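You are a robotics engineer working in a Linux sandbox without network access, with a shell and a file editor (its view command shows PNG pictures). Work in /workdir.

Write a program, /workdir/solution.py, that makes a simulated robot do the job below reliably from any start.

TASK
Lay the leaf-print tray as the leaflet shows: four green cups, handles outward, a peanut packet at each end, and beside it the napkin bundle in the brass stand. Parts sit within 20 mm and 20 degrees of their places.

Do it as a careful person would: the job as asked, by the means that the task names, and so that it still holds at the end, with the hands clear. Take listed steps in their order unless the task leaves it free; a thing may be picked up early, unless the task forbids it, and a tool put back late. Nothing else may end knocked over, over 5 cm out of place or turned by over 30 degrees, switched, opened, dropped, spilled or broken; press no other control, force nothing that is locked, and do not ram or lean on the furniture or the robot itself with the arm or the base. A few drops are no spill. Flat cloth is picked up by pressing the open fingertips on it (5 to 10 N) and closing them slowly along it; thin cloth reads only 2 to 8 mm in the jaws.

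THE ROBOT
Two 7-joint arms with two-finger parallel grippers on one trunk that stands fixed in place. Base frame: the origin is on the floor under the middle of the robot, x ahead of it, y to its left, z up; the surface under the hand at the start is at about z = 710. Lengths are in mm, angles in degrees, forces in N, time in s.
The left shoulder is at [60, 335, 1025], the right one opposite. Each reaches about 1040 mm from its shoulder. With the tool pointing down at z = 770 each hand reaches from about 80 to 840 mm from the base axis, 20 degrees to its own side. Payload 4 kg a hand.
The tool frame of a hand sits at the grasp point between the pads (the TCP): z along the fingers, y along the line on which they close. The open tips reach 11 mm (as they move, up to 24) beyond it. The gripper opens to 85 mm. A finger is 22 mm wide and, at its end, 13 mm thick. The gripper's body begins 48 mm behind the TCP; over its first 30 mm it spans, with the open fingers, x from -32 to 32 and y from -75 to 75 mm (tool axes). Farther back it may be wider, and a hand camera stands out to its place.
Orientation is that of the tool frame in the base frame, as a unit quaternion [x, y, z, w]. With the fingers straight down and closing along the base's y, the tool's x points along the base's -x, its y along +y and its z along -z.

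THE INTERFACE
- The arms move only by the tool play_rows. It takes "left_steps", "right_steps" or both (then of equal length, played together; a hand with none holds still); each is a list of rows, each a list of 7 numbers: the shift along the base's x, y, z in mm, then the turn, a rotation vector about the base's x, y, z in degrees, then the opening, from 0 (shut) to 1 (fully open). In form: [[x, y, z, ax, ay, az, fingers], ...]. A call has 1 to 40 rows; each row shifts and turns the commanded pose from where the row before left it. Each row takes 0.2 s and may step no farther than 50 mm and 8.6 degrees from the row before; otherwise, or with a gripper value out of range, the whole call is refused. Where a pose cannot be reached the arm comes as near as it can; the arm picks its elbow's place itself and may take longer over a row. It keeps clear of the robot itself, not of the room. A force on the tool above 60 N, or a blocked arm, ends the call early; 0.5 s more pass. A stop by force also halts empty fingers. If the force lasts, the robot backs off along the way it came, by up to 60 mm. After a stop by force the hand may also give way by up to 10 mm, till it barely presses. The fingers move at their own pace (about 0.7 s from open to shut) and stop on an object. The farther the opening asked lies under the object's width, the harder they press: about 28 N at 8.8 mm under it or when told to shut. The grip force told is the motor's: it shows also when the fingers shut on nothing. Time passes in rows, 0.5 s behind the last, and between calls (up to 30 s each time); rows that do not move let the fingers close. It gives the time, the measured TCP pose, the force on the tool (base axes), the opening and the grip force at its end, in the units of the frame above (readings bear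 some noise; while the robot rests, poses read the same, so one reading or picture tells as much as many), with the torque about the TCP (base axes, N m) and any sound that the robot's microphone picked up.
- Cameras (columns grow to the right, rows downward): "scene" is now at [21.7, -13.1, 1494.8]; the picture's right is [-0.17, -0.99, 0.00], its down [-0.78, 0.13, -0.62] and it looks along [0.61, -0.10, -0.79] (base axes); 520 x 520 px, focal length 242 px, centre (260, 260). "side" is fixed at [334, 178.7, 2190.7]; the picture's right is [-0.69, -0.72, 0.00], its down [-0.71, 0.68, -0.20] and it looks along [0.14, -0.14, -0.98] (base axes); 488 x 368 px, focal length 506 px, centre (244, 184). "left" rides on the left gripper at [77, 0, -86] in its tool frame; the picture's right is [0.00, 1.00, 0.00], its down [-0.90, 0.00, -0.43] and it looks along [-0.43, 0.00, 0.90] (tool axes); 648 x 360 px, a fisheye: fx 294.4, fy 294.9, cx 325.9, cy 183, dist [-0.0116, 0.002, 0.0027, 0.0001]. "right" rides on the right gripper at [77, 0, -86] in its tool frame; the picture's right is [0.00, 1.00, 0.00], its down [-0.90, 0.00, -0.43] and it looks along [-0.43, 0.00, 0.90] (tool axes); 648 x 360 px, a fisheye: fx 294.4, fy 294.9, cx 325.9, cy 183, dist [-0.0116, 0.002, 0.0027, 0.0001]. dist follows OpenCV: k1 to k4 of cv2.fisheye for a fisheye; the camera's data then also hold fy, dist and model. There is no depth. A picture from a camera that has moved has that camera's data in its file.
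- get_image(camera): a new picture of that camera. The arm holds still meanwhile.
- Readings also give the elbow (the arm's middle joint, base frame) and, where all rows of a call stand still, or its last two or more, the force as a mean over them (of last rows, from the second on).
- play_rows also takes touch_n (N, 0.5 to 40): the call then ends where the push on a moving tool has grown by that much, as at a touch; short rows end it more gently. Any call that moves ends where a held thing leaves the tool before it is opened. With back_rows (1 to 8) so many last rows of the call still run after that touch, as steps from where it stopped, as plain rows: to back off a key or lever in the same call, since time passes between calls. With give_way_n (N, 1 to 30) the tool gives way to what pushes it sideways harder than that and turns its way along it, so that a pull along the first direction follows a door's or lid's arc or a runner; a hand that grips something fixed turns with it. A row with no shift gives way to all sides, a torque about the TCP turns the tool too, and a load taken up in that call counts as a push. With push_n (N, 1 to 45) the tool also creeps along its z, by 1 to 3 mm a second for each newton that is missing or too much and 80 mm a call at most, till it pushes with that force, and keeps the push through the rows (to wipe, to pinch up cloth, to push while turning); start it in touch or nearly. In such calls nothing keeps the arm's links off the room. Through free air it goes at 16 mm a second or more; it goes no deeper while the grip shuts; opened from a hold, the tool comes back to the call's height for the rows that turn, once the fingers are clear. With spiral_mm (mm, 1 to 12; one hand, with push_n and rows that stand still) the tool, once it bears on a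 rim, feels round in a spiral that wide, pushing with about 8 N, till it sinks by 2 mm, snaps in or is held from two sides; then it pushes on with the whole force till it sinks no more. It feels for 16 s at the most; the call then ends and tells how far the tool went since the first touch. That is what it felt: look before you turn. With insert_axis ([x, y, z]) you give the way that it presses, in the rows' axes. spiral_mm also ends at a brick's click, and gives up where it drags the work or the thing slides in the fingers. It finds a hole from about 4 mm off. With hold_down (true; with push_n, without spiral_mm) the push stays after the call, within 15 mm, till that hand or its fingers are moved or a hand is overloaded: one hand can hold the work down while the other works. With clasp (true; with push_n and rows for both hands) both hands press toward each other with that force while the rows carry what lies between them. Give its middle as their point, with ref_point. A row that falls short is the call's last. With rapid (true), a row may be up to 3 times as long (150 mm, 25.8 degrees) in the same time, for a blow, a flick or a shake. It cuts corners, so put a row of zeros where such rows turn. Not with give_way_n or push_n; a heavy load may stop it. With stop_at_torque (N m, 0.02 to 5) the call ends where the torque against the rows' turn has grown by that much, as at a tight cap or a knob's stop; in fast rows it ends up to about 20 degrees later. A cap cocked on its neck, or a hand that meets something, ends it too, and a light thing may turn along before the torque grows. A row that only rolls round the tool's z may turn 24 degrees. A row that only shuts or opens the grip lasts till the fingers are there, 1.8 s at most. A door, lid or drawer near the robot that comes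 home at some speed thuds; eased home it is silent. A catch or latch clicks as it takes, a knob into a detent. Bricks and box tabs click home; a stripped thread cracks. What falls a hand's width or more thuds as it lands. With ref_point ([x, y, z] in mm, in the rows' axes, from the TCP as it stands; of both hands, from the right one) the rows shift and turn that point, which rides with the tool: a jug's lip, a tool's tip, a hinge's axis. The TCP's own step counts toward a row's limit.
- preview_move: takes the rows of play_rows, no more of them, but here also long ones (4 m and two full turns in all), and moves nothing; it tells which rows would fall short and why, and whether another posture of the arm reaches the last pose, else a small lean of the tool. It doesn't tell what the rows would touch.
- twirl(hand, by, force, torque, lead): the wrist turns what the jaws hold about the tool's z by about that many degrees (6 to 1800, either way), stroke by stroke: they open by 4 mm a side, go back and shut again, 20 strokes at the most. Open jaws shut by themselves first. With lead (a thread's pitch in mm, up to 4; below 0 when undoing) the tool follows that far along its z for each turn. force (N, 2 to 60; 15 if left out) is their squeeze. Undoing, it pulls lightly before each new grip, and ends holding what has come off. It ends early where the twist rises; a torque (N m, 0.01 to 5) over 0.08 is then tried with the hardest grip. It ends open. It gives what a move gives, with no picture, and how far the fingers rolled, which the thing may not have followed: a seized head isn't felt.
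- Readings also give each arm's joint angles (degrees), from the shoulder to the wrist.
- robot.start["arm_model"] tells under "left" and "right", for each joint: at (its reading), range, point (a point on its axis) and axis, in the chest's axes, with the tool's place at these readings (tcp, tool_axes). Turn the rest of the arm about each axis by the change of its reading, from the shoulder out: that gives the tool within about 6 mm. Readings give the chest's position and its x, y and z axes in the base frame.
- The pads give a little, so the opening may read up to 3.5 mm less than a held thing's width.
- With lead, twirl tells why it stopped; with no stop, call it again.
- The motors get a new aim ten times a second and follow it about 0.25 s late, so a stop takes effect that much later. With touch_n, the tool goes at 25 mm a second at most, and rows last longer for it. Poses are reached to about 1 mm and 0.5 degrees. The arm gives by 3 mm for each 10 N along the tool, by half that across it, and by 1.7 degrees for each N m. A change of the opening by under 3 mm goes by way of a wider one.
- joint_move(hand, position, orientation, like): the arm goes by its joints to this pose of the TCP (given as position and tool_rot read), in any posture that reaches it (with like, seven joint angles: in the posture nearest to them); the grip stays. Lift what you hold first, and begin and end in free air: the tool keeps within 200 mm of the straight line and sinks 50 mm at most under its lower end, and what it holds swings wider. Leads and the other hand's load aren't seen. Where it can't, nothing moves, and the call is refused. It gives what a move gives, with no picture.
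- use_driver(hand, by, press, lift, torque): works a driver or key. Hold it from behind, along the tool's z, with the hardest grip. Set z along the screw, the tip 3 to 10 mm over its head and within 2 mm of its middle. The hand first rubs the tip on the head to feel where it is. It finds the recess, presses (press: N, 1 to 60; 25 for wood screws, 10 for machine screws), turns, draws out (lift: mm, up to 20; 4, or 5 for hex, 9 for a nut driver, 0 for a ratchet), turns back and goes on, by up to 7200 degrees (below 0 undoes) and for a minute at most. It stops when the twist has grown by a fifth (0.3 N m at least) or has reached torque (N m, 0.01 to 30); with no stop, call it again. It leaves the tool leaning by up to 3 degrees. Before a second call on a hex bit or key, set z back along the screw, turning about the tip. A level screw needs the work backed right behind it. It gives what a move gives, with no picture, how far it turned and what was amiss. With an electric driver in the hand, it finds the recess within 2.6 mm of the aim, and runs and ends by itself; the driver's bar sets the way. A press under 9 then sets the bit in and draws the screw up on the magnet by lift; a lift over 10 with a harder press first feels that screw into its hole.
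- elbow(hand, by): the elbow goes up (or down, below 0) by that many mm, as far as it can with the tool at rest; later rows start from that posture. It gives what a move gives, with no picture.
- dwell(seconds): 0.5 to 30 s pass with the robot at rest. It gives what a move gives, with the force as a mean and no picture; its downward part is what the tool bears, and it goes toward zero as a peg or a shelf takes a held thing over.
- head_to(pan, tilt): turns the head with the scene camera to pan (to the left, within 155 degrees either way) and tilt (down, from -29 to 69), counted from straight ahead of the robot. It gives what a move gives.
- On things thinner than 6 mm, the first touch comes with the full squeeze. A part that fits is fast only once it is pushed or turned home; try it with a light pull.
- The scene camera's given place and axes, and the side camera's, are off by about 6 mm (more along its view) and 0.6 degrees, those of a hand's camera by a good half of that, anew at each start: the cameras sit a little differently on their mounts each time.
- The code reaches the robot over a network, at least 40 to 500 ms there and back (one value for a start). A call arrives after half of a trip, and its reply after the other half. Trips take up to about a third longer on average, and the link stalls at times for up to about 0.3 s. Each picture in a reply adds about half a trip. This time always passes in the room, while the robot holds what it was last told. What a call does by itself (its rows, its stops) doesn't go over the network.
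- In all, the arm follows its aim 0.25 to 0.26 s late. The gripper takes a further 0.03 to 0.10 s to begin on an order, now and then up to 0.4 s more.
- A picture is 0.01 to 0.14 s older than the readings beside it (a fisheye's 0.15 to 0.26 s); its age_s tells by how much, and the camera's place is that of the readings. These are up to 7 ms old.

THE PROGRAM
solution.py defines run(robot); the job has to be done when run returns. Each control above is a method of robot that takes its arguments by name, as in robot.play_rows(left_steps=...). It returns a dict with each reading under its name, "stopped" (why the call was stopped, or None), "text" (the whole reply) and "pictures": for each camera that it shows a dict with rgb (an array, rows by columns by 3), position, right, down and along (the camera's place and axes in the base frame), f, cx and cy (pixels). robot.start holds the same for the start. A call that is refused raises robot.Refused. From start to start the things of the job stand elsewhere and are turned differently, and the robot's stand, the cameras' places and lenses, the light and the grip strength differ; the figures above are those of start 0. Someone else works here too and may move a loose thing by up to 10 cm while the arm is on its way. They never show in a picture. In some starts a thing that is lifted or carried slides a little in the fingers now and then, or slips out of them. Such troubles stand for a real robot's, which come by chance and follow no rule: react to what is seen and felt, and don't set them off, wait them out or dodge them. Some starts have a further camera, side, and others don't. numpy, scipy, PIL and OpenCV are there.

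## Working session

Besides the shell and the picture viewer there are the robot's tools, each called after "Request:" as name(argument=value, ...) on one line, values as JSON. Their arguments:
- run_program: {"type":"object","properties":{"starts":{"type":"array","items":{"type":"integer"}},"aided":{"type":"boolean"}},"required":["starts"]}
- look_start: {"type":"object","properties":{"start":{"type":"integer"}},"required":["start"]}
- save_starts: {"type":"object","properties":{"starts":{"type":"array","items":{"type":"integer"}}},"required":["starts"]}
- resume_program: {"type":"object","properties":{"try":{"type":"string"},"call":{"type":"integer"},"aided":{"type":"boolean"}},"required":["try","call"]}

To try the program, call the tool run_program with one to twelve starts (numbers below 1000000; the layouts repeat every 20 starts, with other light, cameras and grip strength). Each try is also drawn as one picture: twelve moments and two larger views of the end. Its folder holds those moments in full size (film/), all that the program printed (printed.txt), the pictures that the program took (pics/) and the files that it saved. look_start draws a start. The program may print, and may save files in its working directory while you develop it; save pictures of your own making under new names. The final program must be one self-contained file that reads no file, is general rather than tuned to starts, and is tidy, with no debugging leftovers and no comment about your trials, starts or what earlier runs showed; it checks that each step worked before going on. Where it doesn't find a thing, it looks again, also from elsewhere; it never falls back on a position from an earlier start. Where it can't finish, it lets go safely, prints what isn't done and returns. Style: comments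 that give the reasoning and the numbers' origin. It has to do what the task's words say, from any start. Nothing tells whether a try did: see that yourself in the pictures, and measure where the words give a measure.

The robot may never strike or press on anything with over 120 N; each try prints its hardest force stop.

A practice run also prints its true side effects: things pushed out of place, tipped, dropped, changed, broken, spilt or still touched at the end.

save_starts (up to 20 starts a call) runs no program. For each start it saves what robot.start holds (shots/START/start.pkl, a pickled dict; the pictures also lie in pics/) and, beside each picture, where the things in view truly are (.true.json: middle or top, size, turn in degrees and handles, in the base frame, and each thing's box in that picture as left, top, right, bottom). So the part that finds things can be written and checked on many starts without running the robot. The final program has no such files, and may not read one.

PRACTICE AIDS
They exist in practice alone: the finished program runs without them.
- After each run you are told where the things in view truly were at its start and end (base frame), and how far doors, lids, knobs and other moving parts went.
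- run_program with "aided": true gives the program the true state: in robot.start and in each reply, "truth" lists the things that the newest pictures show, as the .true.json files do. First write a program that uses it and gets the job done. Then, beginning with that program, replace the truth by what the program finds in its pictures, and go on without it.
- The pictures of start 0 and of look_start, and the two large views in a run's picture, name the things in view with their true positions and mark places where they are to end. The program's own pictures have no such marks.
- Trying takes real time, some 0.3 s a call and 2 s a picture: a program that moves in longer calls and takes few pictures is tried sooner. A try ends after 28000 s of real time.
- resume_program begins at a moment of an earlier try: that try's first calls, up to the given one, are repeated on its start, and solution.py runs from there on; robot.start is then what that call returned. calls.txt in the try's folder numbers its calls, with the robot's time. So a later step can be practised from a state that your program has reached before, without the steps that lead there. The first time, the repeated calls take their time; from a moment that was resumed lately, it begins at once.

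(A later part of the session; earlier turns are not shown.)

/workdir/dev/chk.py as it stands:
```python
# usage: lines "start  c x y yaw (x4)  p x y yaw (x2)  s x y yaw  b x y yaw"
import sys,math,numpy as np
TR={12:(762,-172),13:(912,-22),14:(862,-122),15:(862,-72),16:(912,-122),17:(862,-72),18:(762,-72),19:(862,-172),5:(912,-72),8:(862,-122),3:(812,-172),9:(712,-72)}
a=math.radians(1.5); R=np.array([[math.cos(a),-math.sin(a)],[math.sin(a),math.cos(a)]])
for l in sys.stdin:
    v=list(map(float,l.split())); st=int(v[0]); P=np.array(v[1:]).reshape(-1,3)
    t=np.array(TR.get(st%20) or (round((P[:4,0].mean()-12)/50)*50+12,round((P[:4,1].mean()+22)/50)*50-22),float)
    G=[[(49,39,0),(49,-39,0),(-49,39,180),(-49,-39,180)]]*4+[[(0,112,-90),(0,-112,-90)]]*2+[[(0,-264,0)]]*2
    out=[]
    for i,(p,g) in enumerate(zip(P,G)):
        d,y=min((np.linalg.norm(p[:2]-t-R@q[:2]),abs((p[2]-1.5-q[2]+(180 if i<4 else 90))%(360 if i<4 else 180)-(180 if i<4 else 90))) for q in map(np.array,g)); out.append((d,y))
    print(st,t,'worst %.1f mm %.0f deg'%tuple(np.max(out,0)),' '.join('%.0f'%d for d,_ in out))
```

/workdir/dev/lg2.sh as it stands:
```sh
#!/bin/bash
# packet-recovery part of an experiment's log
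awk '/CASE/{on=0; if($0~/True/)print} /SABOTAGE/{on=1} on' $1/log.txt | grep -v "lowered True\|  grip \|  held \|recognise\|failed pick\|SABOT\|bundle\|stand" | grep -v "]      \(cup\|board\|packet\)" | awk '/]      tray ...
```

```bash
cd /workdir; for d in runs/036_start*; do echo $d fallen $(grep -c "cup at.*leaning [5-9][0-9]" $d/log.txt); done; W=170 bash dev/lg2.sh runs/036_start3 | head -60; echo; W=170 bash dev/lg2.sh runs/036_start29 | head -70
```

```text
runs/036_start18 fallen 0
runs/036_start23 fallen 0
runs/036_start29 fallen 0
runs/036_start3 fallen 0
runs/036_start49 fallen 0
runs/036_start9 fallen 0
[p42] CASE True 59
[p42] SETBACK no hold of the packet
[p47] tray at (814, -171, 712) t 1 l 0 q0.46 err [-1 -0.1 1.2] yaw 0 tt 0
[p47] MOVE (523, 21, 718) t -2 l 0 -> [811.5 -57.1 728 ] tip 15 | right pitch 50 tcp [15.5 0 24 ] cost 2.9 room [10 9.7] 6s
[p48] close (523, 21, 718) t -2 l 0 q0.68 err [-2.3 -1.6 -0.5] yaw 0 tt 0
[p49] CASE True 35
[p49] SETBACK no hold of the packet
[p54] MOVE (756, -288, 720) t 12 l 12 -> [ 816.1 -285.4 728.7] tip 21 | right pitch 12 tcp [-34.2 0 28.5] cost 3.8 room [10.1 7.6] 3s
[p55] close (756, -288, 720) t 12 l 12 q0.68 err [-1.4 -1.3 1.3] yaw -1 tt 12
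[p56] CASE True 43
[p56] SETBACK no hold of the packet
[p61] MOVE (759, -281, 719) t 10 l 11 -> [ 816.6 -285.2 733.7] tip 21 | right pitch 22 tcp [-49.8 0 25.5] cost 4.5 room [17.5 6.4] 2s
[p62] close (759, -281, 719) t 10 l 11 q0.67 err [-2 -2 1.6] yaw -0 tt 10
[p63] CASE True 68
[p63] SETBACK no hold of the packet
[p68] MOVE (760, -286, 719) t -2 l 11 -> [ 805.2 -286.3 719.2] tip 11 | right pitch 36 tcp [-6.6 -6.6 43.9] cost 5.2 room [12.8 9.3] 0s SLIDE
[p69] close (760, -286, 719) t -2 l 11 q0.66 err [-1.1 -1 0.5] yaw -0 tt 10
[p69] pushed [ 808.6 -289 761 ] [0.2 1.9 2.9] None
[p70] close (807, -281, 715) t -2 l 0 q0.74 err [-3 -2.2 -1.1] yaw -1 tt 4
[p70] MOVE (769, -51, 717) t -2 l 8 -> [811.4 -57.1 728.7] tip 21 | right pitch 27 tcp [-37.8 0 28.5] cost 6.4 room [2.6 7.8] 9s
[p71] close (776, -42, 717) t 2 l 8 q0.66 err [-2 -1.9 0 ] yaw 0 tt 7
[p71] failed check_surroundings q0.16
[p71] SETBACK the tray is not where it was
[p76] tray at (829, -158, 712) t 6 l 0 q0.53 err [-0.8 -0.2 1.3] yaw -0 tt 0
[p95] MOVE (776, -42, 717) t 2 l 8 -> [818.2 -44.6 733.7] tip 21 | right pitch 52 tcp [-47.4 0 25.6] cost 6.9 room [4.2 7.7] 17s
[p96] close (776, -42, 717) t 2 l 8 q0.62 err [-2 -1.9 0 ] yaw 0 tt 7
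[p97] CASE True 58
[p97] SETBACK no hold of the packet
[p102] MOVE (770, -50, 718) t 7 l 7 -> [818.5 -44.8 733.7] tip 21 | left pitch 52 tcp [-47.4 0 25.6] cost 7.1 room [5.8 7.6] 17s
[p107] close (770, -50, 718) t 7 l 7 q0.63 err [-1.5 -1.7 1.3] yaw 0 tt 8
[p109] close (814, -48, 714) t 4 l 0 q0.65 err [-0.4 -1.9 -0.5] yaw 1 tt 0
[p109] MOVE (807, -281, 715) t -2 l 0 -> [ 833 -266.2 715.4] tip 0 | right pitch 30 tcp [-2.6 0 45.5] cost 5.6 room [-3 -6.3] 16s SLIDE
[p110] close (807, -281, 715) t -2 l 0 q0.72 err [-3 -2.2 -1.1] yaw -1 tt 6
[p110] pushed [ 832 -266 759.7] [-0.3 0.7 2.5] None
[p111] close (835, -263, 714) t -1 l 0 q0.66 err [-3.2 -1.2 -0.5] yaw 0 tt 0
[p116] tray at (835, -148, 712) t 8 l 0 q0.53 err [-0.9 -0.7 1.7] yaw -0 tt 0
[p135] MOVE (835, -263, 714) t -1 l 0 -> [ 850.4 -260.7 728 ] tip 15 | right pitch 24 tcp [13.8 0 28.5] cost 6.9 room [1.5 8.5] 25s
[p136] close (835, -263, 714) t -1 l 0 q0.65 err [-3.2 -1.2 -0.5] yaw 0 tt 0
[p136] deeper False
[p138] close (852, -260, 714) t 4 l 0 q0.68 err [-2.7 -1.5 -0.5] yaw -0 tt 0

[p42] CASE True 33
[p42] SETBACK no hold of the packet
[p47] tray at (711, -71, 711) t 1 l 0 q0.49 err [-1.6 1.2 0.6] yaw -1 tt 0
[p47] MOVE (505, 246, 718) t 32 l 0 -> [708.8 43.2 728 ] tip 15 | right pitch 33 tcp [10.2 0 25.5] cost 2.1 room [42 8.7] 5s
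[p48] close (505, 246, 718) t 32 l 0 q0.67 err [-1.6 0.4 -0.5] yaw 0 tt 0
[p48] stop play_rows row 9 (right hand): the held thing left the tool [513.3 252.4 791.6] [ 0.8 -0.9 0.5]
[p48] SETBACK no hold of the packet
[p53] MOVE (532, 265, 712) t 51 l 8 -> [709 43.1 719.8] tip 8 | left pitch 9 tcp [ 6.5 0 27.7] cost 3.1 room [12.3 8.1] 4s
[p58] close (532, 265, 712) t 51 l 8 q0.63 err [-0.9 0.3 -0.9] yaw -0 tt 8
[p58] deeper False
[p59] CASE True 34
[p59] SETBACK no hold of the packet
[p64] tray at (712, -71, 711) t 1 l 0 q0.51 err [-1.5 1.5 0.6] yaw -1 tt 0
[p64] MOVE (666, 46, 717) t 3 l 8 -> [708.8 43.4 733.7] tip 21 | right pitch 52 tcp [-59.4 0 25.6] cost 7.9 room [6 3.8] 18s
[p65] close (666, 46, 717) t 3 l 8 q0.63 err [-1.8 0.7 0.2] yaw 0 tt 7
[p65] SETBACK no hold of the packet
[p70] tray at (713, -66, 711) t -3 l 0 q0.48 err [-1.1 0.6 0.5] yaw -1 tt 0
[p89] MOVE (683, 53, 716) t 4 l 5 -> [717.7 47.5 724 ] tip 15 | left pitch 21 tcp [37.8 0 28.5] cost 7.1 room [4.1 4.6] 17s
[p90] close (683, 53, 716) t 4 l 5 q0.62 err [-1.3 0.2 0.2] yaw 0 tt 5
[p91] CASE True 29
[p91] SETBACK no hold of the packet
[p96] MOVE (678, 54, 716) t -4 l 6 -> [723.3 53.6 716.5] tip 6 | right pitch 25 tcp [-2.6 0 45.5] cost 5.2 room [-5 3] 0s SLIDE
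[p97] close (678, 54, 716) t -4 l 6 q0.70 err [-1.8 0.9 -0.1] yaw 0 tt 6
[p97] pushed [725.9 48.5 761.2] [-0.7 -0.4 2.9] None
[p98] close (723, 54, 716) t -4 l 0 q0.72 err [-1.7 2.6 0 ] yaw 0 tt 4
[p98] MOVE (668, -175, 716) t 4 l 6 -> [ 708.5 -180.1 733.7] tip 21 | right pitch 36 tcp [-53.4 0 28 ] cost 9.1 room [2.5 5.6] 9s
[p99] close (669, -182, 716) t -0 l 6 q0.65 err [-1.2 -0.1 -0.3] yaw 1 tt 6
[p99] failed check_surroundings q0.36
[p99] SETBACK the tray is not where it was
[p104] tray at (723, -77, 711) t -8 l 0 q0.51 err [-1.6 1 -1 ] yaw -1 tt 0
[p115] tray at (723, -77, 710) t -7 l 0 q0.50 err [-1.5 0.9 -1 ] yaw -0 tt 0
[p123] tray at (724, -77, 711) t -7 l 0 q0.50 err [-1.5 1 -0.9] yaw -0 tt 0
[p123] MOVE (669, -182, 716) t -0 l 6 -> [ 449.1 -176.8 717.4] tip 0 | left pitch 27 tcp [-49.8 0 28.5] cost 9.7 room [ 3.1 19.5] 19s
[p124] close (669, -182, 716) t -0 l 6 q0.60 err [-1.2 -0.1 -0.3] yaw 1 tt 6
[p126] close (449, -177, 718) t 20 l 0 q0.63 err [-1.9 0.2 -0.5] yaw 0 tt 0
[p126] MOVE (449, -177, 718) t 20 l 0 -> [ 708.8 -190 728 ] tip 15 | right pitch 12 tcp [-5.5 0 24.7] cost 1.6 room [10 11.3] 5s
[p127] close (449, -177, 718) t 20 l 0 q0.62 err [-1.9 0.2 -0.5] yaw 0 tt 0
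[p128] CASE True 53
[p128] SETBACK no hold of the packet
[p133] MOVE (650, -189, 719) t -4 l 13 -> [ 708.9 -189.9 728 ] tip 15 | right pitch 20 tcp [-49.8 0 25.5] cost 5.2 room [12.7 2.6] 19s
[p134] close (650, -189, 719) t -4 l 13 q0.65 err [-1.1 0.4 0 ] yaw 0 tt 12
[p135] CASE True 43
[p135] SETBACK no hold of the packet
[p140] tray at (723, -77, 711) t -7 l 0 q0.50 err [-1.5 1.2 0.2] yaw -0 tt 0
[p140] MOVE (650, -194, 719) t -13 l 12 -> [ 708.9 -189.9 733.7] tip 21 | right pitch 47 tcp [-47.4 0 22.6] cost 5.5 room [8 4.8] 20s
[p141] close (650, -194, 719) t -13 l 12 q0.61 err [-1.8 0.3 -0 ] yaw -1 tt 12
[p143] close (715, -190, 714) t -6 l 0 q0.75 err [-0.7 0.3 -0.5] yaw 0 tt 0
[p143] MOVE (723, 52, 715) t -4 l 6 -> [730.3 39.1 715.1] tip 6 | right pitch 28 tcp [-2.6 0 45.5] cost 5.1 room [-7.4 -7.8] 17s SLIDE
[p144] close (720, 50, 715) t -2 l 6 q0.65 err [-2.1 0.3 -0.5] yaw 0 tt 4
[p144] pushed [731 36.6 760.2] [-0.8 0 3.7] None
[p145] close (733, 37, 715) t -3 l 0 q0.65 err [-2.1 0.1 0.1] yaw 0 tt 0
[p150] tray at (727, -87, 711) t -8 l 0 q0.52 err [-0.7 1.1 -0.5] yaw 0 tt 0
[p150] MOVE (733, 37, 715) t -3 l 0 -> [745.9 29.6 714.6] tip 0 | right pitch 30 tcp [-1.8 -1.8 45.5] cost 4.6 room [ 0.1 -3.7] 18s SLIDE
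[p151] close (733, 37, 715) t -3 l 0 q0.69 err [-2.1 0.1 0.1] yaw 0 tt 0
[p151] pushed [745.9 28.1 759.8] [ 0 -0.4 4.1] None
[p152] close (746, 30, 716) t -3 l 0 q0.70 err [-3.1 -0.4 1 ] yaw 2 tt 0
[p157] tray at (730, -94, 711) t -10 l 0 q0.53 err [-0.8 1.7 -0.1] yaw -0 tt 0
```

```bash
cd /workdir; cat src/*.py > solution.py; cp -r src tmp/src_037; python3 -c "import solution"; md5sum solution.py
```

```text
0c6e9ef0701896cfd4ce17fdcbe381cf  solution.py
```

Request:
run_program(starts=[6000,6001,6002,6003,6004,6005,6006,6007,6008,6009,6010,6011])

```text
start 6000: the program ran to its end; ended at 601 s after 274 calls; force stops 0; side effects: none; picture: runs/037_start6000/film.png
truly, at the start (base frame, mm): green cup middle [574.0, -223.0, 750.0], turned 170.0 degrees; green cup middle [522.0, -379.0, 750.0], turned 36.0 degrees; green cup middle [406.0, -209.0, 750.0], turned -31.0 degrees; green cup middle [402.0, -393.0, 749.0], turned 31.0 degrees; peanut packet middle [451.0, 132.0, 728.0], turned 147.0 degrees; peanut packet middle [475.0, 23.0, 728.0], turned -92.0 degrees; brass napkin stand middle [475.0, -47.0, 752.0], turned 0.0 degrees; napkin bundle middle [475.0, -105.0, 770.0], turned 0.0 degrees; snack board middle [475.0, -120.0, 727.0], turned -90.0 degrees; teaspoon middle [700.0, -525.0, 717.0], turned 5.0 degrees; placemat middle [758.0, -175.0, 710.0]; leaf-print serving tray middle [762.0, -172.0, 719.0], turned -88.0 degrees; leaflet middle [856.0, 228.0, 830.0], turned -92.0 degrees; teaspoon middle [705.0, -575.0, 717.0], turned -4.0 degrees
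truly, at the end (base frame, mm): green cup middle [710.0, -132.0, 746.0], turned 179.0 degrees; green cup middle [811.0, -131.0, 746.0], turned 3.0 degrees; green cup middle [712.0, -210.0, 746.0], turned -176.0 degrees; green cup middle [816.0, -207.0, 746.0], turned 2.0 degrees; peanut packet middle [760.0, -56.0, 724.0], turned -89.0 degrees; peanut packet middle [766.0, -282.0, 724.0], turned -87.0 degrees; brass napkin stand middle [772.0, -435.0, 744.0], turned 2.0 degrees; napkin bundle middle [771.0, -433.0, 766.0], turned 2.0 degrees; paper napkin middle [682.0, 602.0, 743.0]; paper napkin middle [681.0, 614.0, 743.0]; zip bag middle [690.0, 613.0, 739.0]; snack packet middle [711.0, 527.0, 743.0], turned 89.0 degrees; napkin holder middle [671.0, 654.0, 727.0], turned 39.0 degrees; snack packet middle [711.0, 526.0, 724.0], turned 90.0 degrees
Looking again: no hold of the packet
The tray is laid.

start 6001: the program ran to its end; ended at 565 s after 259 calls; force stops 0; side effects: none; picture: runs/037_start6001/film.png
truly, at the start (base frame, mm): green cup middle [464.0, -227.0, 750.0], turned -133.0 degrees; green cup middle [476.0, -373.0, 750.0], turned 49.0 degrees; green cup middle [365.0, -265.0, 750.0], turned 74.0 degrees; green cup middle [326.0, -382.0, 747.0], turned -87.0 degrees; peanut packet middle [396.0, 135.0, 728.0], turned 120.0 degrees; peanut packet middle [451.0, 28.0, 728.0], turned -94.0 degrees; brass napkin stand middle [449.0, -42.0, 752.0], turned -2.0 degrees; napkin bundle middle [446.0, -100.0, 770.0], turned -2.0 degrees; snack board middle [446.0, -115.0, 727.0], turned -92.0 degrees; leaflet middle [821.0, 225.0, 830.0], turned -91.0 degrees; teaspoon middle [650.0, -525.0, 717.0], turned 5.0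 degrees; leaf-print serving tray middle [712.0, -172.0, 720.0], turned -88.0 degrees; placemat middle [708.0, -174.0, 710.0]; teaspoon middle [655.0, -575.0, 717.0], turned -4.0 degrees
truly, at the end (base frame, mm): green cup middle [662.0, -131.0, 746.0], turned 177.0 degrees; green cup middle [763.0, -130.0, 746.0], turned 1.0 degrees; green cup middle [769.0, -207.0, 746.0], turned -1.0 degrees; green cup middle [665.0, -209.0, 746.0], turned 178.0 degrees; peanut packet middle [715.0, -55.0, 724.0], turned -88.0 degrees; peanut packet middle [720.0, -284.0, 724.0], turned -88.0 degrees; brass napkin stand middle [724.0, -434.0, 744.0], turned 2.0 degrees; napkin bundle middle [722.0, -434.0, 766.0], turned 2.0 degrees; paper napkin middle [627.0, 611.0, 742.0]; paper napkin middle [632.0, 602.0, 743.0]; paper napkin middle [631.0, 614.0, 743.0]; zip bag middle [640.0, 613.0, 739.0]; snack packet middle [661.0, 527.0, 743.0], turned 89.0 degrees; napkin holder middle [621.0, 654.0, 727.0], turned 39.0 degrees; snack packet middle [661.0, 526.0, 724.0], turned 90.0 degrees; teaspoon middle [650.0, -525.0, 717.0], turned 5.0 degrees
Looking again: no hold of the cup
The tray is laid.

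start 6002: the program ran to its end; ended at 545 s after 252 calls; force stops 0; side effects: none; picture: runs/037_start6002/film.png
truly, at the start (base frame, mm): green cup middle [586.0, -120.0, 750.0], turned -104.0 degrees; green cup middle [633.0, -245.0, 745.0], turned -51.0 degrees; green cup middle [444.0, -80.0, 750.0], turned 48.0 degrees; green cup middle [452.0, -233.0, 750.0], turned 74.0 degrees; peanut packet middle [580.0, 261.0, 724.0], turned -19.0 degrees; peanut packet middle [534.0, 126.0, 728.0], turned -95.0 degrees; brass napkin stand middle [530.0, 56.0, 752.0], turned -3.0 degrees; napkin bundle middle [527.0, -2.0, 770.0], turned -3.0 degrees; snack board middle [527.0, -17.0, 727.0], turned -93.0 degrees
truly, at the end (base frame, mm): green cup middle [760.0, -33.0, 746.0], turned 180.0 degrees; green cup middle [866.0, -30.0, 746.0], turned -1.0 degrees; green cup middle [867.0, -108.0, 746.0], turned 1.0 degrees; green cup middle [762.0, -111.0, 746.0], turned -180.0 degrees; peanut packet middle [812.0, 44.0, 724.0], turned -88.0 degrees; peanut packet middle [819.0, -186.0, 724.0], turned -88.0 degrees; brass napkin stand middle [821.0, -334.0, 744.0], turned 1.0 degrees; napkin bundle middle [820.0, -335.0, 766.0], turned 2.0 degrees
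The tray is laid.

start 6003: the program ran to its end; ended at 486 s after 237 calls; force stops 0; side effects: none; picture: runs/037_start6003/film.png
truly, at the start (base frame, mm): green cup middle [626.0, -181.0, 750.0], turned 33.0 degrees; green cup middle [573.0, -406.0, 744.0], turned -119.0 degrees; green cup middle [458.0, -222.0, 750.0], turned 178.0 degrees; green cup middle [453.0, -355.0, 750.0], turned -138.0 degrees; peanut packet middle [525.0, 107.0, 728.0], turned -87.0 degrees; peanut packet middle [525.0, 23.0, 728.0], turned -92.0 degrees; brass napkin stand middle [525.0, -47.0, 752.0], turned 0.0 degrees; napkin bundle middle [525.0, -105.0, 770.0], turned 0.0 degrees; snack board middle [525.0, -120.0, 727.0], turned -90.0 degrees; teaspoon middle [750.0, -525.0, 717.0], turned 5.0 degrees; placemat middle [807.0, -175.0, 710.0]; leaf-print serving tray middle [812.0, -172.0, 719.0], turned -89.0 degrees; teaspoon middle [755.0, -575.0, 717.0], turned -4.0 degrees; leaflet middle [894.0, 227.0, 830.0], turned -91.0 degrees
truly, at the end (base frame, mm): green cup middle [867.0, -208.0, 746.0], turned 1.0 degrees; green cup middle [861.0, -131.0, 746.0], turned 4.0 degrees; green cup middle [761.0, -131.0, 746.0], turned -179.0 degrees; green cup middle [761.0, -210.0, 746.0], turned -180.0 degrees; peanut packet middle [817.0, -285.0, 724.0], turned -88.0 degrees; peanut packet middle [814.0, -57.0, 724.0], turned -88.0 degrees; brass napkin stand middle [820.0, -434.0, 744.0], turned 1.0 degrees; napkin bundle middle [820.0, -435.0, 766.0], turned 1.0 degrees
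The tray is laid.

start 6004: the program ran to its end; ended at 524 s after 249 calls; force stops 0; side effects: none; picture: runs/037_start6004/film.png
truly, at the start (base frame, mm): green cup middle [580.0, -253.0, 747.0], turned 87.0 degrees; green cup middle [564.0, -381.0, 750.0], turned 17.0 degrees; green cup middle [400.0, -247.0, 750.0], turned 81.0 degrees; green cup middle [360.0, -386.0, 746.0], turned -98.0 degrees; peanut packet middle [454.0, 72.0, 727.0], turned 35.0 degrees; peanut packet middle [465.0, -53.0, 728.0], turned -90.0 degrees; brass napkin stand middle [467.0, -123.0, 752.0], turned 2.0 degrees; napkin bundle middle [468.0, -181.0, 770.0], turned 2.0 degrees; snack board middle [469.0, -196.0, 727.0], turned -88.0 degrees; teaspoon middle [700.0, -575.0, 717.0], turned 5.0 degrees
truly, at the end (base frame, mm): green cup middle [813.0, -180.0, 746.0], turned 2.0 degrees; green cup middle [817.0, -260.0, 746.0], turned 2.0 degrees; green cup middle [711.0, -184.0, 746.0], turned 179.0 degrees; green cup middle [713.0, -264.0, 746.0], turned -175.0 degrees; peanut packet middle [768.0, -106.0, 724.0], turned -88.0 degrees; peanut packet middle [766.0, -337.0, 724.0], turned -89.0 degrees; brass napkin stand middle [772.0, -486.0, 744.0], turned 2.0 degrees; napkin bundle middle [773.0, -486.0, 766.0], turned 2.0 degrees; paper napkin middle [677.0, 561.0, 742.0]; paper napkin middle [682.0, 552.0, 743.0]; paper napkin middle [681.0, 564.0, 743.0]; zip bag middle [690.0, 563.0, 739.0]; napkin holder middle [672.0, 604.0, 727.0], turned 39.0 degrees; snack packet middle [712.0, 477.0, 743.0], turned 89.0 degrees; snack packet middle [712.0, 476.0, 724.0], turned 90.0 degrees
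The tray is laid.

start 6005: the program ran to its end; ended at 594 s after 284 calls; force stops 0; side effects: none; picture: runs/037_start6005/film.png
truly, at the start (base frame, mm): green cup middle [710.0, -105.0, 750.0], turned 113.0 degrees; green cup middle [707.0, -275.0, 750.0], turned -74.0 degrees; green cup middle [511.0, -92.0, 746.0], turned -95.0 degrees; green cup middle [558.0, -278.0, 749.0], turned 135.0 degrees; peanut packet middle [653.0, 254.0, 728.0], turned 85.0 degrees; peanut packet middle [625.0, 136.0, 728.0], turned -92.0 degrees; brass napkin stand middle [625.0, 66.0, 752.0], turned 0.0 degrees; napkin bundle middle [624.0, 8.0, 770.0], turned 0.0 degrees; snack board middle [624.0, -7.0, 727.0], turned -90.0 degrees
truly, at the end (base frame, mm): green cup middle [967.0, -108.0, 746.0], turned 4.0 degrees; green cup middle [965.0, -31.0, 746.0], turned 1.0 degrees; green cup middle [865.0, -111.0, 746.0], turned -179.0 degrees; green cup middle [861.0, -32.0, 746.0], turned -179.0 degrees; peanut packet middle [917.0, 44.0, 724.0], turned -88.0 degrees; peanut packet middle [919.0, -183.0, 724.0], turned -88.0 degrees; brass napkin stand middle [920.0, -335.0, 744.0], turned 1.0 degrees; napkin bundle middle [921.0, -334.0, 766.0], turned 1.0 degrees
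The tray is laid.

start 6006: the program ran to its end; ended at 811 s after 306 calls; force stops 0; side effects: none; picture: runs/037_start6006/film.png
truly, at the start (base frame, mm): green cup middle [671.0, -177.0, 750.0], turned 118.0 degrees; green cup middle [634.0, -367.0, 744.0], turned -108.0 degrees; green cup middle [565.0, -125.0, 750.0], turned 177.0 degrees; green cup middle [520.0, -279.0, 750.0], turned -151.0 degrees; peanut packet middle [608.0, 179.0, 728.0], turned 31.0 degrees; peanut packet middle [617.0, 68.0, 728.0], turned -95.0 degrees; brass napkin stand middle [613.0, -2.0, 752.0], turned -3.0 degrees; napkin bundle middle [611.0, -60.0, 770.0], turned -3.0 degrees; snack board middle [610.0, -75.0, 727.0], turned -93.0 degrees
truly, at the end (base frame, mm): green cup middle [862.0, -84.0, 746.0], turned 180.0 degrees; green cup middle [965.0, -82.0, 746.0], turned 2.0 degrees; green cup middle [865.0, -161.0, 746.0], turned 176.0 degrees; green cup middle [969.0, -161.0, 746.0], turned 1.0 degrees; peanut packet middle [911.0, -7.0, 724.0], turned -88.0 degrees; peanut packet middle [917.0, -235.0, 724.0], turned -86.0 degrees; brass napkin stand middle [923.0, -385.0, 744.0], turned 1.0 degrees; napkin bundle middle [924.0, -386.0, 766.0], turned 2.0 degrees
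Looking again: no hold of the packet
Looking again: no hold of the packet
The tray is laid.

start 6007: the program ran to its end; ended at 652 s after 291 calls; force stops 0; side effects: none; picture: runs/037_start6007/film.png
truly, at the start (base frame, mm): green cup middle [541.0, -277.0, 750.0], turned -139.0 degrees; green cup middle [553.0, -389.0, 750.0], turned -99.0 degrees; green cup middle [362.0, -221.0, 747.0], turned 67.0 degrees; green cup middle [391.0, -374.0, 750.0], turned -85.0 degrees; peanut packet middle [499.0, 147.0, 727.0], turned 46.0 degrees; peanut packet middle [466.0, 37.0, 728.0], turned 86.0 degrees; brass napkin stand middle [443.0, -48.0, 752.0], turned 12.0 degrees; napkin bundle middle [470.0, -108.0, 770.0], turned 1.0 degrees; leaflet middle [813.0, 228.0, 830.0], turned -92.0 degrees; snack board middle [470.0, -123.0, 727.0], turned -89.0 degrees; teaspoon middle [700.0, -525.0, 717.0], turned 5.0 degrees; teaspoon middle [705.0, -575.0, 717.0], turned -4.0 degrees
truly, at the end (base frame, mm): green cup middle [817.0, -209.0, 746.0], turned 2.0 degrees; green cup middle [815.0, -131.0, 746.0], turned 3.0 degrees; green cup middle [714.0, -132.0, 746.0], turned 178.0 degrees; green cup middle [714.0, -210.0, 746.0], turned -176.0 degrees; peanut packet middle [771.0, -286.0, 724.0], turned -89.0 degrees; peanut packet middle [760.0, -55.0, 724.0], turned -88.0 degrees; brass napkin stand middle [771.0, -436.0, 744.0], turned 1.0 degrees; napkin bundle middle [773.0, -434.0, 766.0], turned 1.0 degrees; paper napkin middle [677.0, 611.0, 742.0]; paper napkin middle [682.0, 602.0, 743.0]; paper napkin middle [681.0, 614.0, 743.0]; zip bag middle [690.0, 613.0, 739.0]; snack packet middle [712.0, 527.0, 743.0], turned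 89.0 degrees; napkin holder middle [672.0, 654.0, 727.0], turned 39.0 degrees; snack packet middle [712.0, 526.0, 724.0], turned 90.0 degrees
Looking again: no hold of the cup
The tray is laid.

start 6008: the program ran to its end; ended at 599 s after 280 calls; force stops 0; side effects: none; picture: runs/037_start6008/film.png
truly, at the start (base frame, mm): green cup middle [639.0, -137.0, 750.0], turned 130.0 degrees; green cup middle [672.0, -257.0, 748.0], turned 171.0 degrees; green cup middle [464.0, -132.0, 748.0], turned -52.0 degrees; green cup middle [490.0, -321.0, 747.0], turned 153.0 degrees; peanut packet middle [577.0, 200.0, 728.0], turned -103.0 degrees; peanut packet middle [571.0, 102.0, 728.0], turned -93.0 degrees; brass napkin stand middle [570.0, 32.0, 752.0], turned -1.0 degrees; napkin bundle middle [570.0, -26.0, 770.0], turned -1.0 degrees; snack board middle [569.0, -41.0, 727.0], turned -91.0 degrees
truly, at the end (base frame, mm): green cup middle [917.0, -158.0, 746.0], turned 0.0 degrees; green cup middle [810.0, -83.0, 746.0], turned 179.0 degrees; green cup middle [913.0, -80.0, 746.0], turned 3.0 degrees; green cup middle [815.0, -161.0, 746.0], turned 180.0 degrees; peanut packet middle [862.0, -6.0, 724.0], turned -88.0 degrees; peanut packet middle [870.0, -235.0, 724.0], turned -90.0 degrees; brass napkin stand middle [871.0, -386.0, 744.0], turned 1.0 degrees; napkin bundle middle [871.0, -385.0, 766.0], turned 1.0 degrees
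Looking again: no hold of the cup
The tray is laid.

start 6009: the program ran to its end; ended at 526 s after 238 calls; force stops 0; side effects: none; picture: runs/037_start6009/film.png
truly, at the start (base frame, mm): green cup middle [481.0, -142.0, 750.0], turned 125.0 degrees; green cup middle [450.0, -296.0, 746.0], turned -12.0 degrees; green cup middle [337.0, -92.0, 750.0], turned 31.0 degrees; green cup middle [352.0, -255.0, 750.0], turned 102.0 degrees; peanut packet middle [507.0, 246.0, 728.0], turned -58.0 degrees; peanut packet middle [411.0, 132.0, 728.0], turned -93.0 degrees; brass napkin stand middle [410.0, 62.0, 752.0], turned -1.0 degrees; napkin bundle middle [408.0, 4.0, 770.0], turned -1.0 degrees; snack board middle [408.0, -11.0, 727.0], turned -91.0 degrees; placemat middle [707.0, -75.0, 710.0]; leaf-print serving tray middle [712.0, -72.0, 720.0], turned -89.0 degrees; leaflet middle [780.0, 322.0, 830.0], turned -90.0 degrees; teaspoon middle [650.0, -425.0, 717.0], turned 5.0 degrees; teaspoon middle [655.0, -475.0, 717.0], turned -4.0 degrees
truly, at the end (base frame, mm): green cup middle [765.0, -29.0, 746.0], turned 1.0 degrees; green cup middle [662.0, -111.0, 746.0], turned -175.0 degrees; green cup middle [660.0, -31.0, 746.0], turned 180.0 degrees; green cup middle [766.0, -108.0, 746.0], turned -2.0 degrees; peanut packet middle [715.0, 43.0, 724.0], turned -87.0 degrees; peanut packet middle [718.0, -185.0, 724.0], turned -89.0 degrees; brass napkin stand middle [722.0, -334.0, 744.0], turned 2.0 degrees; napkin bundle middle [721.0, -334.0, 766.0], turned 1.0 degrees; snack packet middle [662.0, 627.0, 743.0], turned 89.0 degrees; paper napkin middle [632.0, 702.0, 743.0]; paper napkin middle [627.0, 711.0,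 742.0]; paper napkin middle [631.0, 714.0, 743.0]; snack packet middle [662.0, 626.0, 724.0], turned 90.0 degrees; teaspoon middle [655.0, -475.0, 717.0], turned -4.0 degrees; zip bag middle [640.0, 713.0, 739.0]; teaspoon middle [650.0, -425.0, 717.0], turned 5.0 degrees
The tray is laid.

start 6010: the program ran to its end; ended at 588 s after 234 calls; force stops 0; side effects: none; picture: runs/037_start6010/film.png
truly, at the start (base frame, mm): green cup middle [543.0, -138.0, 750.0], turned -82.0 degrees; green cup middle [550.0, -257.0, 750.0], turned 59.0 degrees; green cup middle [459.0, -149.0, 750.0], turned -95.0 degrees; green cup middle [437.0, -328.0, 747.0], turned 87.0 degrees; peanut packet middle [523.0, 211.0, 728.0], turned -106.0 degrees; peanut packet middle [491.0, 94.0, 728.0], turned -92.0 degrees; brass napkin stand middle [491.0, 24.0, 752.0], turned 0.0 degrees; napkin bundle middle [491.0, -34.0, 770.0], turned 0.0 degrees; snack board middle [491.0, -49.0, 727.0], turned -90.0 degrees; teaspoon middle [700.0, -475.0, 717.0], turned 5.0 degrees; teaspoon middle [705.0, -525.0, 717.0], turned -4.0 degrees; leaflet middle [849.0, 274.0, 830.0], turned -90.0 degrees; placemat middle [757.0, -125.0, 710.0]; leaf-print serving tray middle [762.0, -122.0, 720.0], turned -89.0 degrees
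truly, at the end (base frame, mm): green cup middle [816.0, -159.0, 746.0], turned 2.0 degrees; green cup middle [815.0, -79.0, 746.0], turned 2.0 degrees; green cup middle [713.0, -159.0, 746.0], turned 178.0 degrees; green cup middle [710.0, -82.0, 746.0], turned 178.0 degrees; peanut packet middle [764.0, -7.0, 724.0], turned -87.0 degrees; peanut packet middle [767.0, -233.0, 724.0], turned -86.0 degrees; brass napkin stand middle [771.0, -385.0, 744.0], turned 1.0 degrees; napkin bundle middle [771.0, -384.0, 766.0], turned 1.0 degrees; paper napkin middle [682.0, 652.0, 743.0]; paper napkin middle [677.0, 661.0, 742.0]; paper napkin middle [680.0, 656.0, 741.0]; paper napkin middle [681.0, 664.0, 743.0]; snack packet middle [712.0, 577.0, 743.0], turned 89.0 degrees; zip bag middle [690.0, 663.0, 739.0]; snack packet middle [712.0, 576.0, 724.0], turned 90.0 degrees
The tray is laid.

start 6011: the program ran to its end; ended at 514 s after 250 calls; force stops 0; side effects: none; picture: runs/037_start6011/film.png
truly, at the start (base frame, mm): green cup middle [563.0, -202.0, 750.0], turned -68.0 degrees; green cup middle [536.0, -395.0, 748.0], turned 15.0 degrees; green cup middle [374.0, -206.0, 749.0], turned 38.0 degrees; green cup middle [356.0, -362.0, 744.0], turned 170.0 degrees; peanut packet middle [486.0, 137.0, 728.0], turned -109.0 degrees; peanut packet middle [475.0, 23.0, 728.0], turned -92.0 degrees; brass napkin stand middle [475.0, -47.0, 752.0], turned 0.0 degrees; napkin bundle middle [475.0, -105.0, 770.0], turned 0.0 degrees; teaspoon middle [700.0, -525.0, 717.0], turned 5.0 degrees; snack board middle [475.0, -120.0, 727.0], turned -90.0 degrees; leaflet middle [814.0, 227.0, 830.0], turned -89.0 degrees; teaspoon middle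 [705.0, -575.0, 717.0], turned -4.0 degrees; placemat middle [757.0, -175.0, 710.0]; leaf-print serving tray middle [762.0, -172.0, 719.0], turned -89.0 degrees; coaster middle [790.0, -680.0, 713.0], turned -80.0 degrees
truly, at the end (base frame, mm): green cup middle [814.0, -210.0, 746.0], turned 1.0 degrees; green cup middle [814.0, -128.0, 746.0], turned 5.0 degrees; green cup middle [710.0, -133.0, 746.0], turned 180.0 degrees; green cup middle [711.0, -211.0, 746.0], turned -177.0 degrees; peanut packet middle [767.0, -287.0, 724.0], turned -89.0 degrees; peanut packet middle [759.0, -56.0, 724.0], turned -88.0 degrees; brass napkin stand middle [771.0, -435.0, 744.0], turned 2.0 degrees; napkin bundle middle [769.0, -436.0, 766.0], turned 2.0 degrees; paper napkin middle [682.0, 602.0, 743.0]; paper napkin middle [681.0, 614.0, 743.0]; zip bag middle [690.0, 613.0, 739.0]; snack packet middle [712.0, 527.0, 743.0], turned 89.0 degrees; napkin holder middle [672.0, 654.0, 727.0], turned 39.0 degrees; snack packet middle [712.0, 526.0, 724.0], turned 90.0 degrees
The tray is laid.
```

```bash
cd /workdir; python3 dev/chk.py <<'EOF'
6000 710 -132 179 811 -131 3 712 -210 -176 816 -207 2 760 -56 -89 766 -282 -87 772 -435 2 771 -433 2
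6001 662 -131 177 763 -130 1 769 -207 -1 665 -209 178 715 -55 -88 720 -284 -88 724 -434 2 722 -434 2
6002 760 -33 180 866 -30 -1 867 -108 1 762 -111 -180 812 44 -88 819 -186 -88 821 -334 1 820 -335 2
6003 867 -208 1 861 -131 4 761 -131 -179 761 -210 -180 817 -285 -88 814 -57 -88 820 -434 1 820 -435 1
6004 813 -180 2 817 -260 2 711 -184 179 713 -264 -175 768 -106 -88 766 -337 -89 772 -486 2 773 -486 2
6005 967 -108 4 965 -31 1 865 -111 -179 861 -32 -179 917 44 -88 919 -183 -88 920 -335 1 921 -334 1
6006 862 -84 180 965 -82 2 865 -161 176 969 -161 1 911 -7 -88 917 -235 -86 923 -385 1 924 -386 2
6007 817 -209 2 815 -131 3 714 -132 178 714 -210 -176 771 -286 -89 760 -55 -88 771 -436 1 773 -434 1
6008 917 -158 0 810 -83 179 913 -80 3 815 -161 180 862 -6 -88 870 -235 -90 871 -386 1 871 -385 1
6009 765 -29 1 662 -111 -175 660 -31 180 766 -108 -2 715 43 -87 718 -185 -89 722 -334 2 721 -334 1
6010 816 -159 2 815 -79 2 713 -159 178 710 -82 178 764 -7 -87 767 -233 -86 771 -385 1 771 -384 1
6011 814 -210 1 814 -128 5 710 -133 180 711 -211 -177 767 -287 -89 759 -56 -88 771 -435 2 769 -436 2
EOF
```

```text
6000 [ 762. -172.] worst 4.8 mm 2 deg 3 1 3 5 4 2 3 4
6001 [ 712. -172.] worst 7.8 mm 4 deg 3 3 8 3 8 5 5 4
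6002 [812. -72.] worst 6.3 mm 2 deg 2 6 5 2 5 5 3 1
6003 [ 812. -172.] worst 5.8 mm 2 deg 5 1 3 4 2 6 2 1
6004 [ 762. -222.] worst 9.8 mm 4 deg 3 5 1 2 10 3 3 4
6005 [912. -72.] worst 8.9 mm 2 deg 5 5 2 3 9 4 1 3
6006 [ 912. -122.] worst 7.1 mm 6 deg 0 5 2 7 4 2 4 5
6007 [ 762. -172.] worst 6.4 mm 4 deg 5 5 3 2 6 5 2 5
6008 [ 862. -122.] worst 5.3 mm 2 deg 5 2 3 2 5 5 2 2
6009 [712. -72.] worst 6.7 mm 4 deg 6 2 4 4 7 3 4 3
6010 [ 762. -122.] worst 5.8 mm 4 deg 4 6 3 3 6 2 2 3
6011 [ 762. -172.] worst 5.5 mm 4 deg 2 5 2 3 4 4 2 0
```

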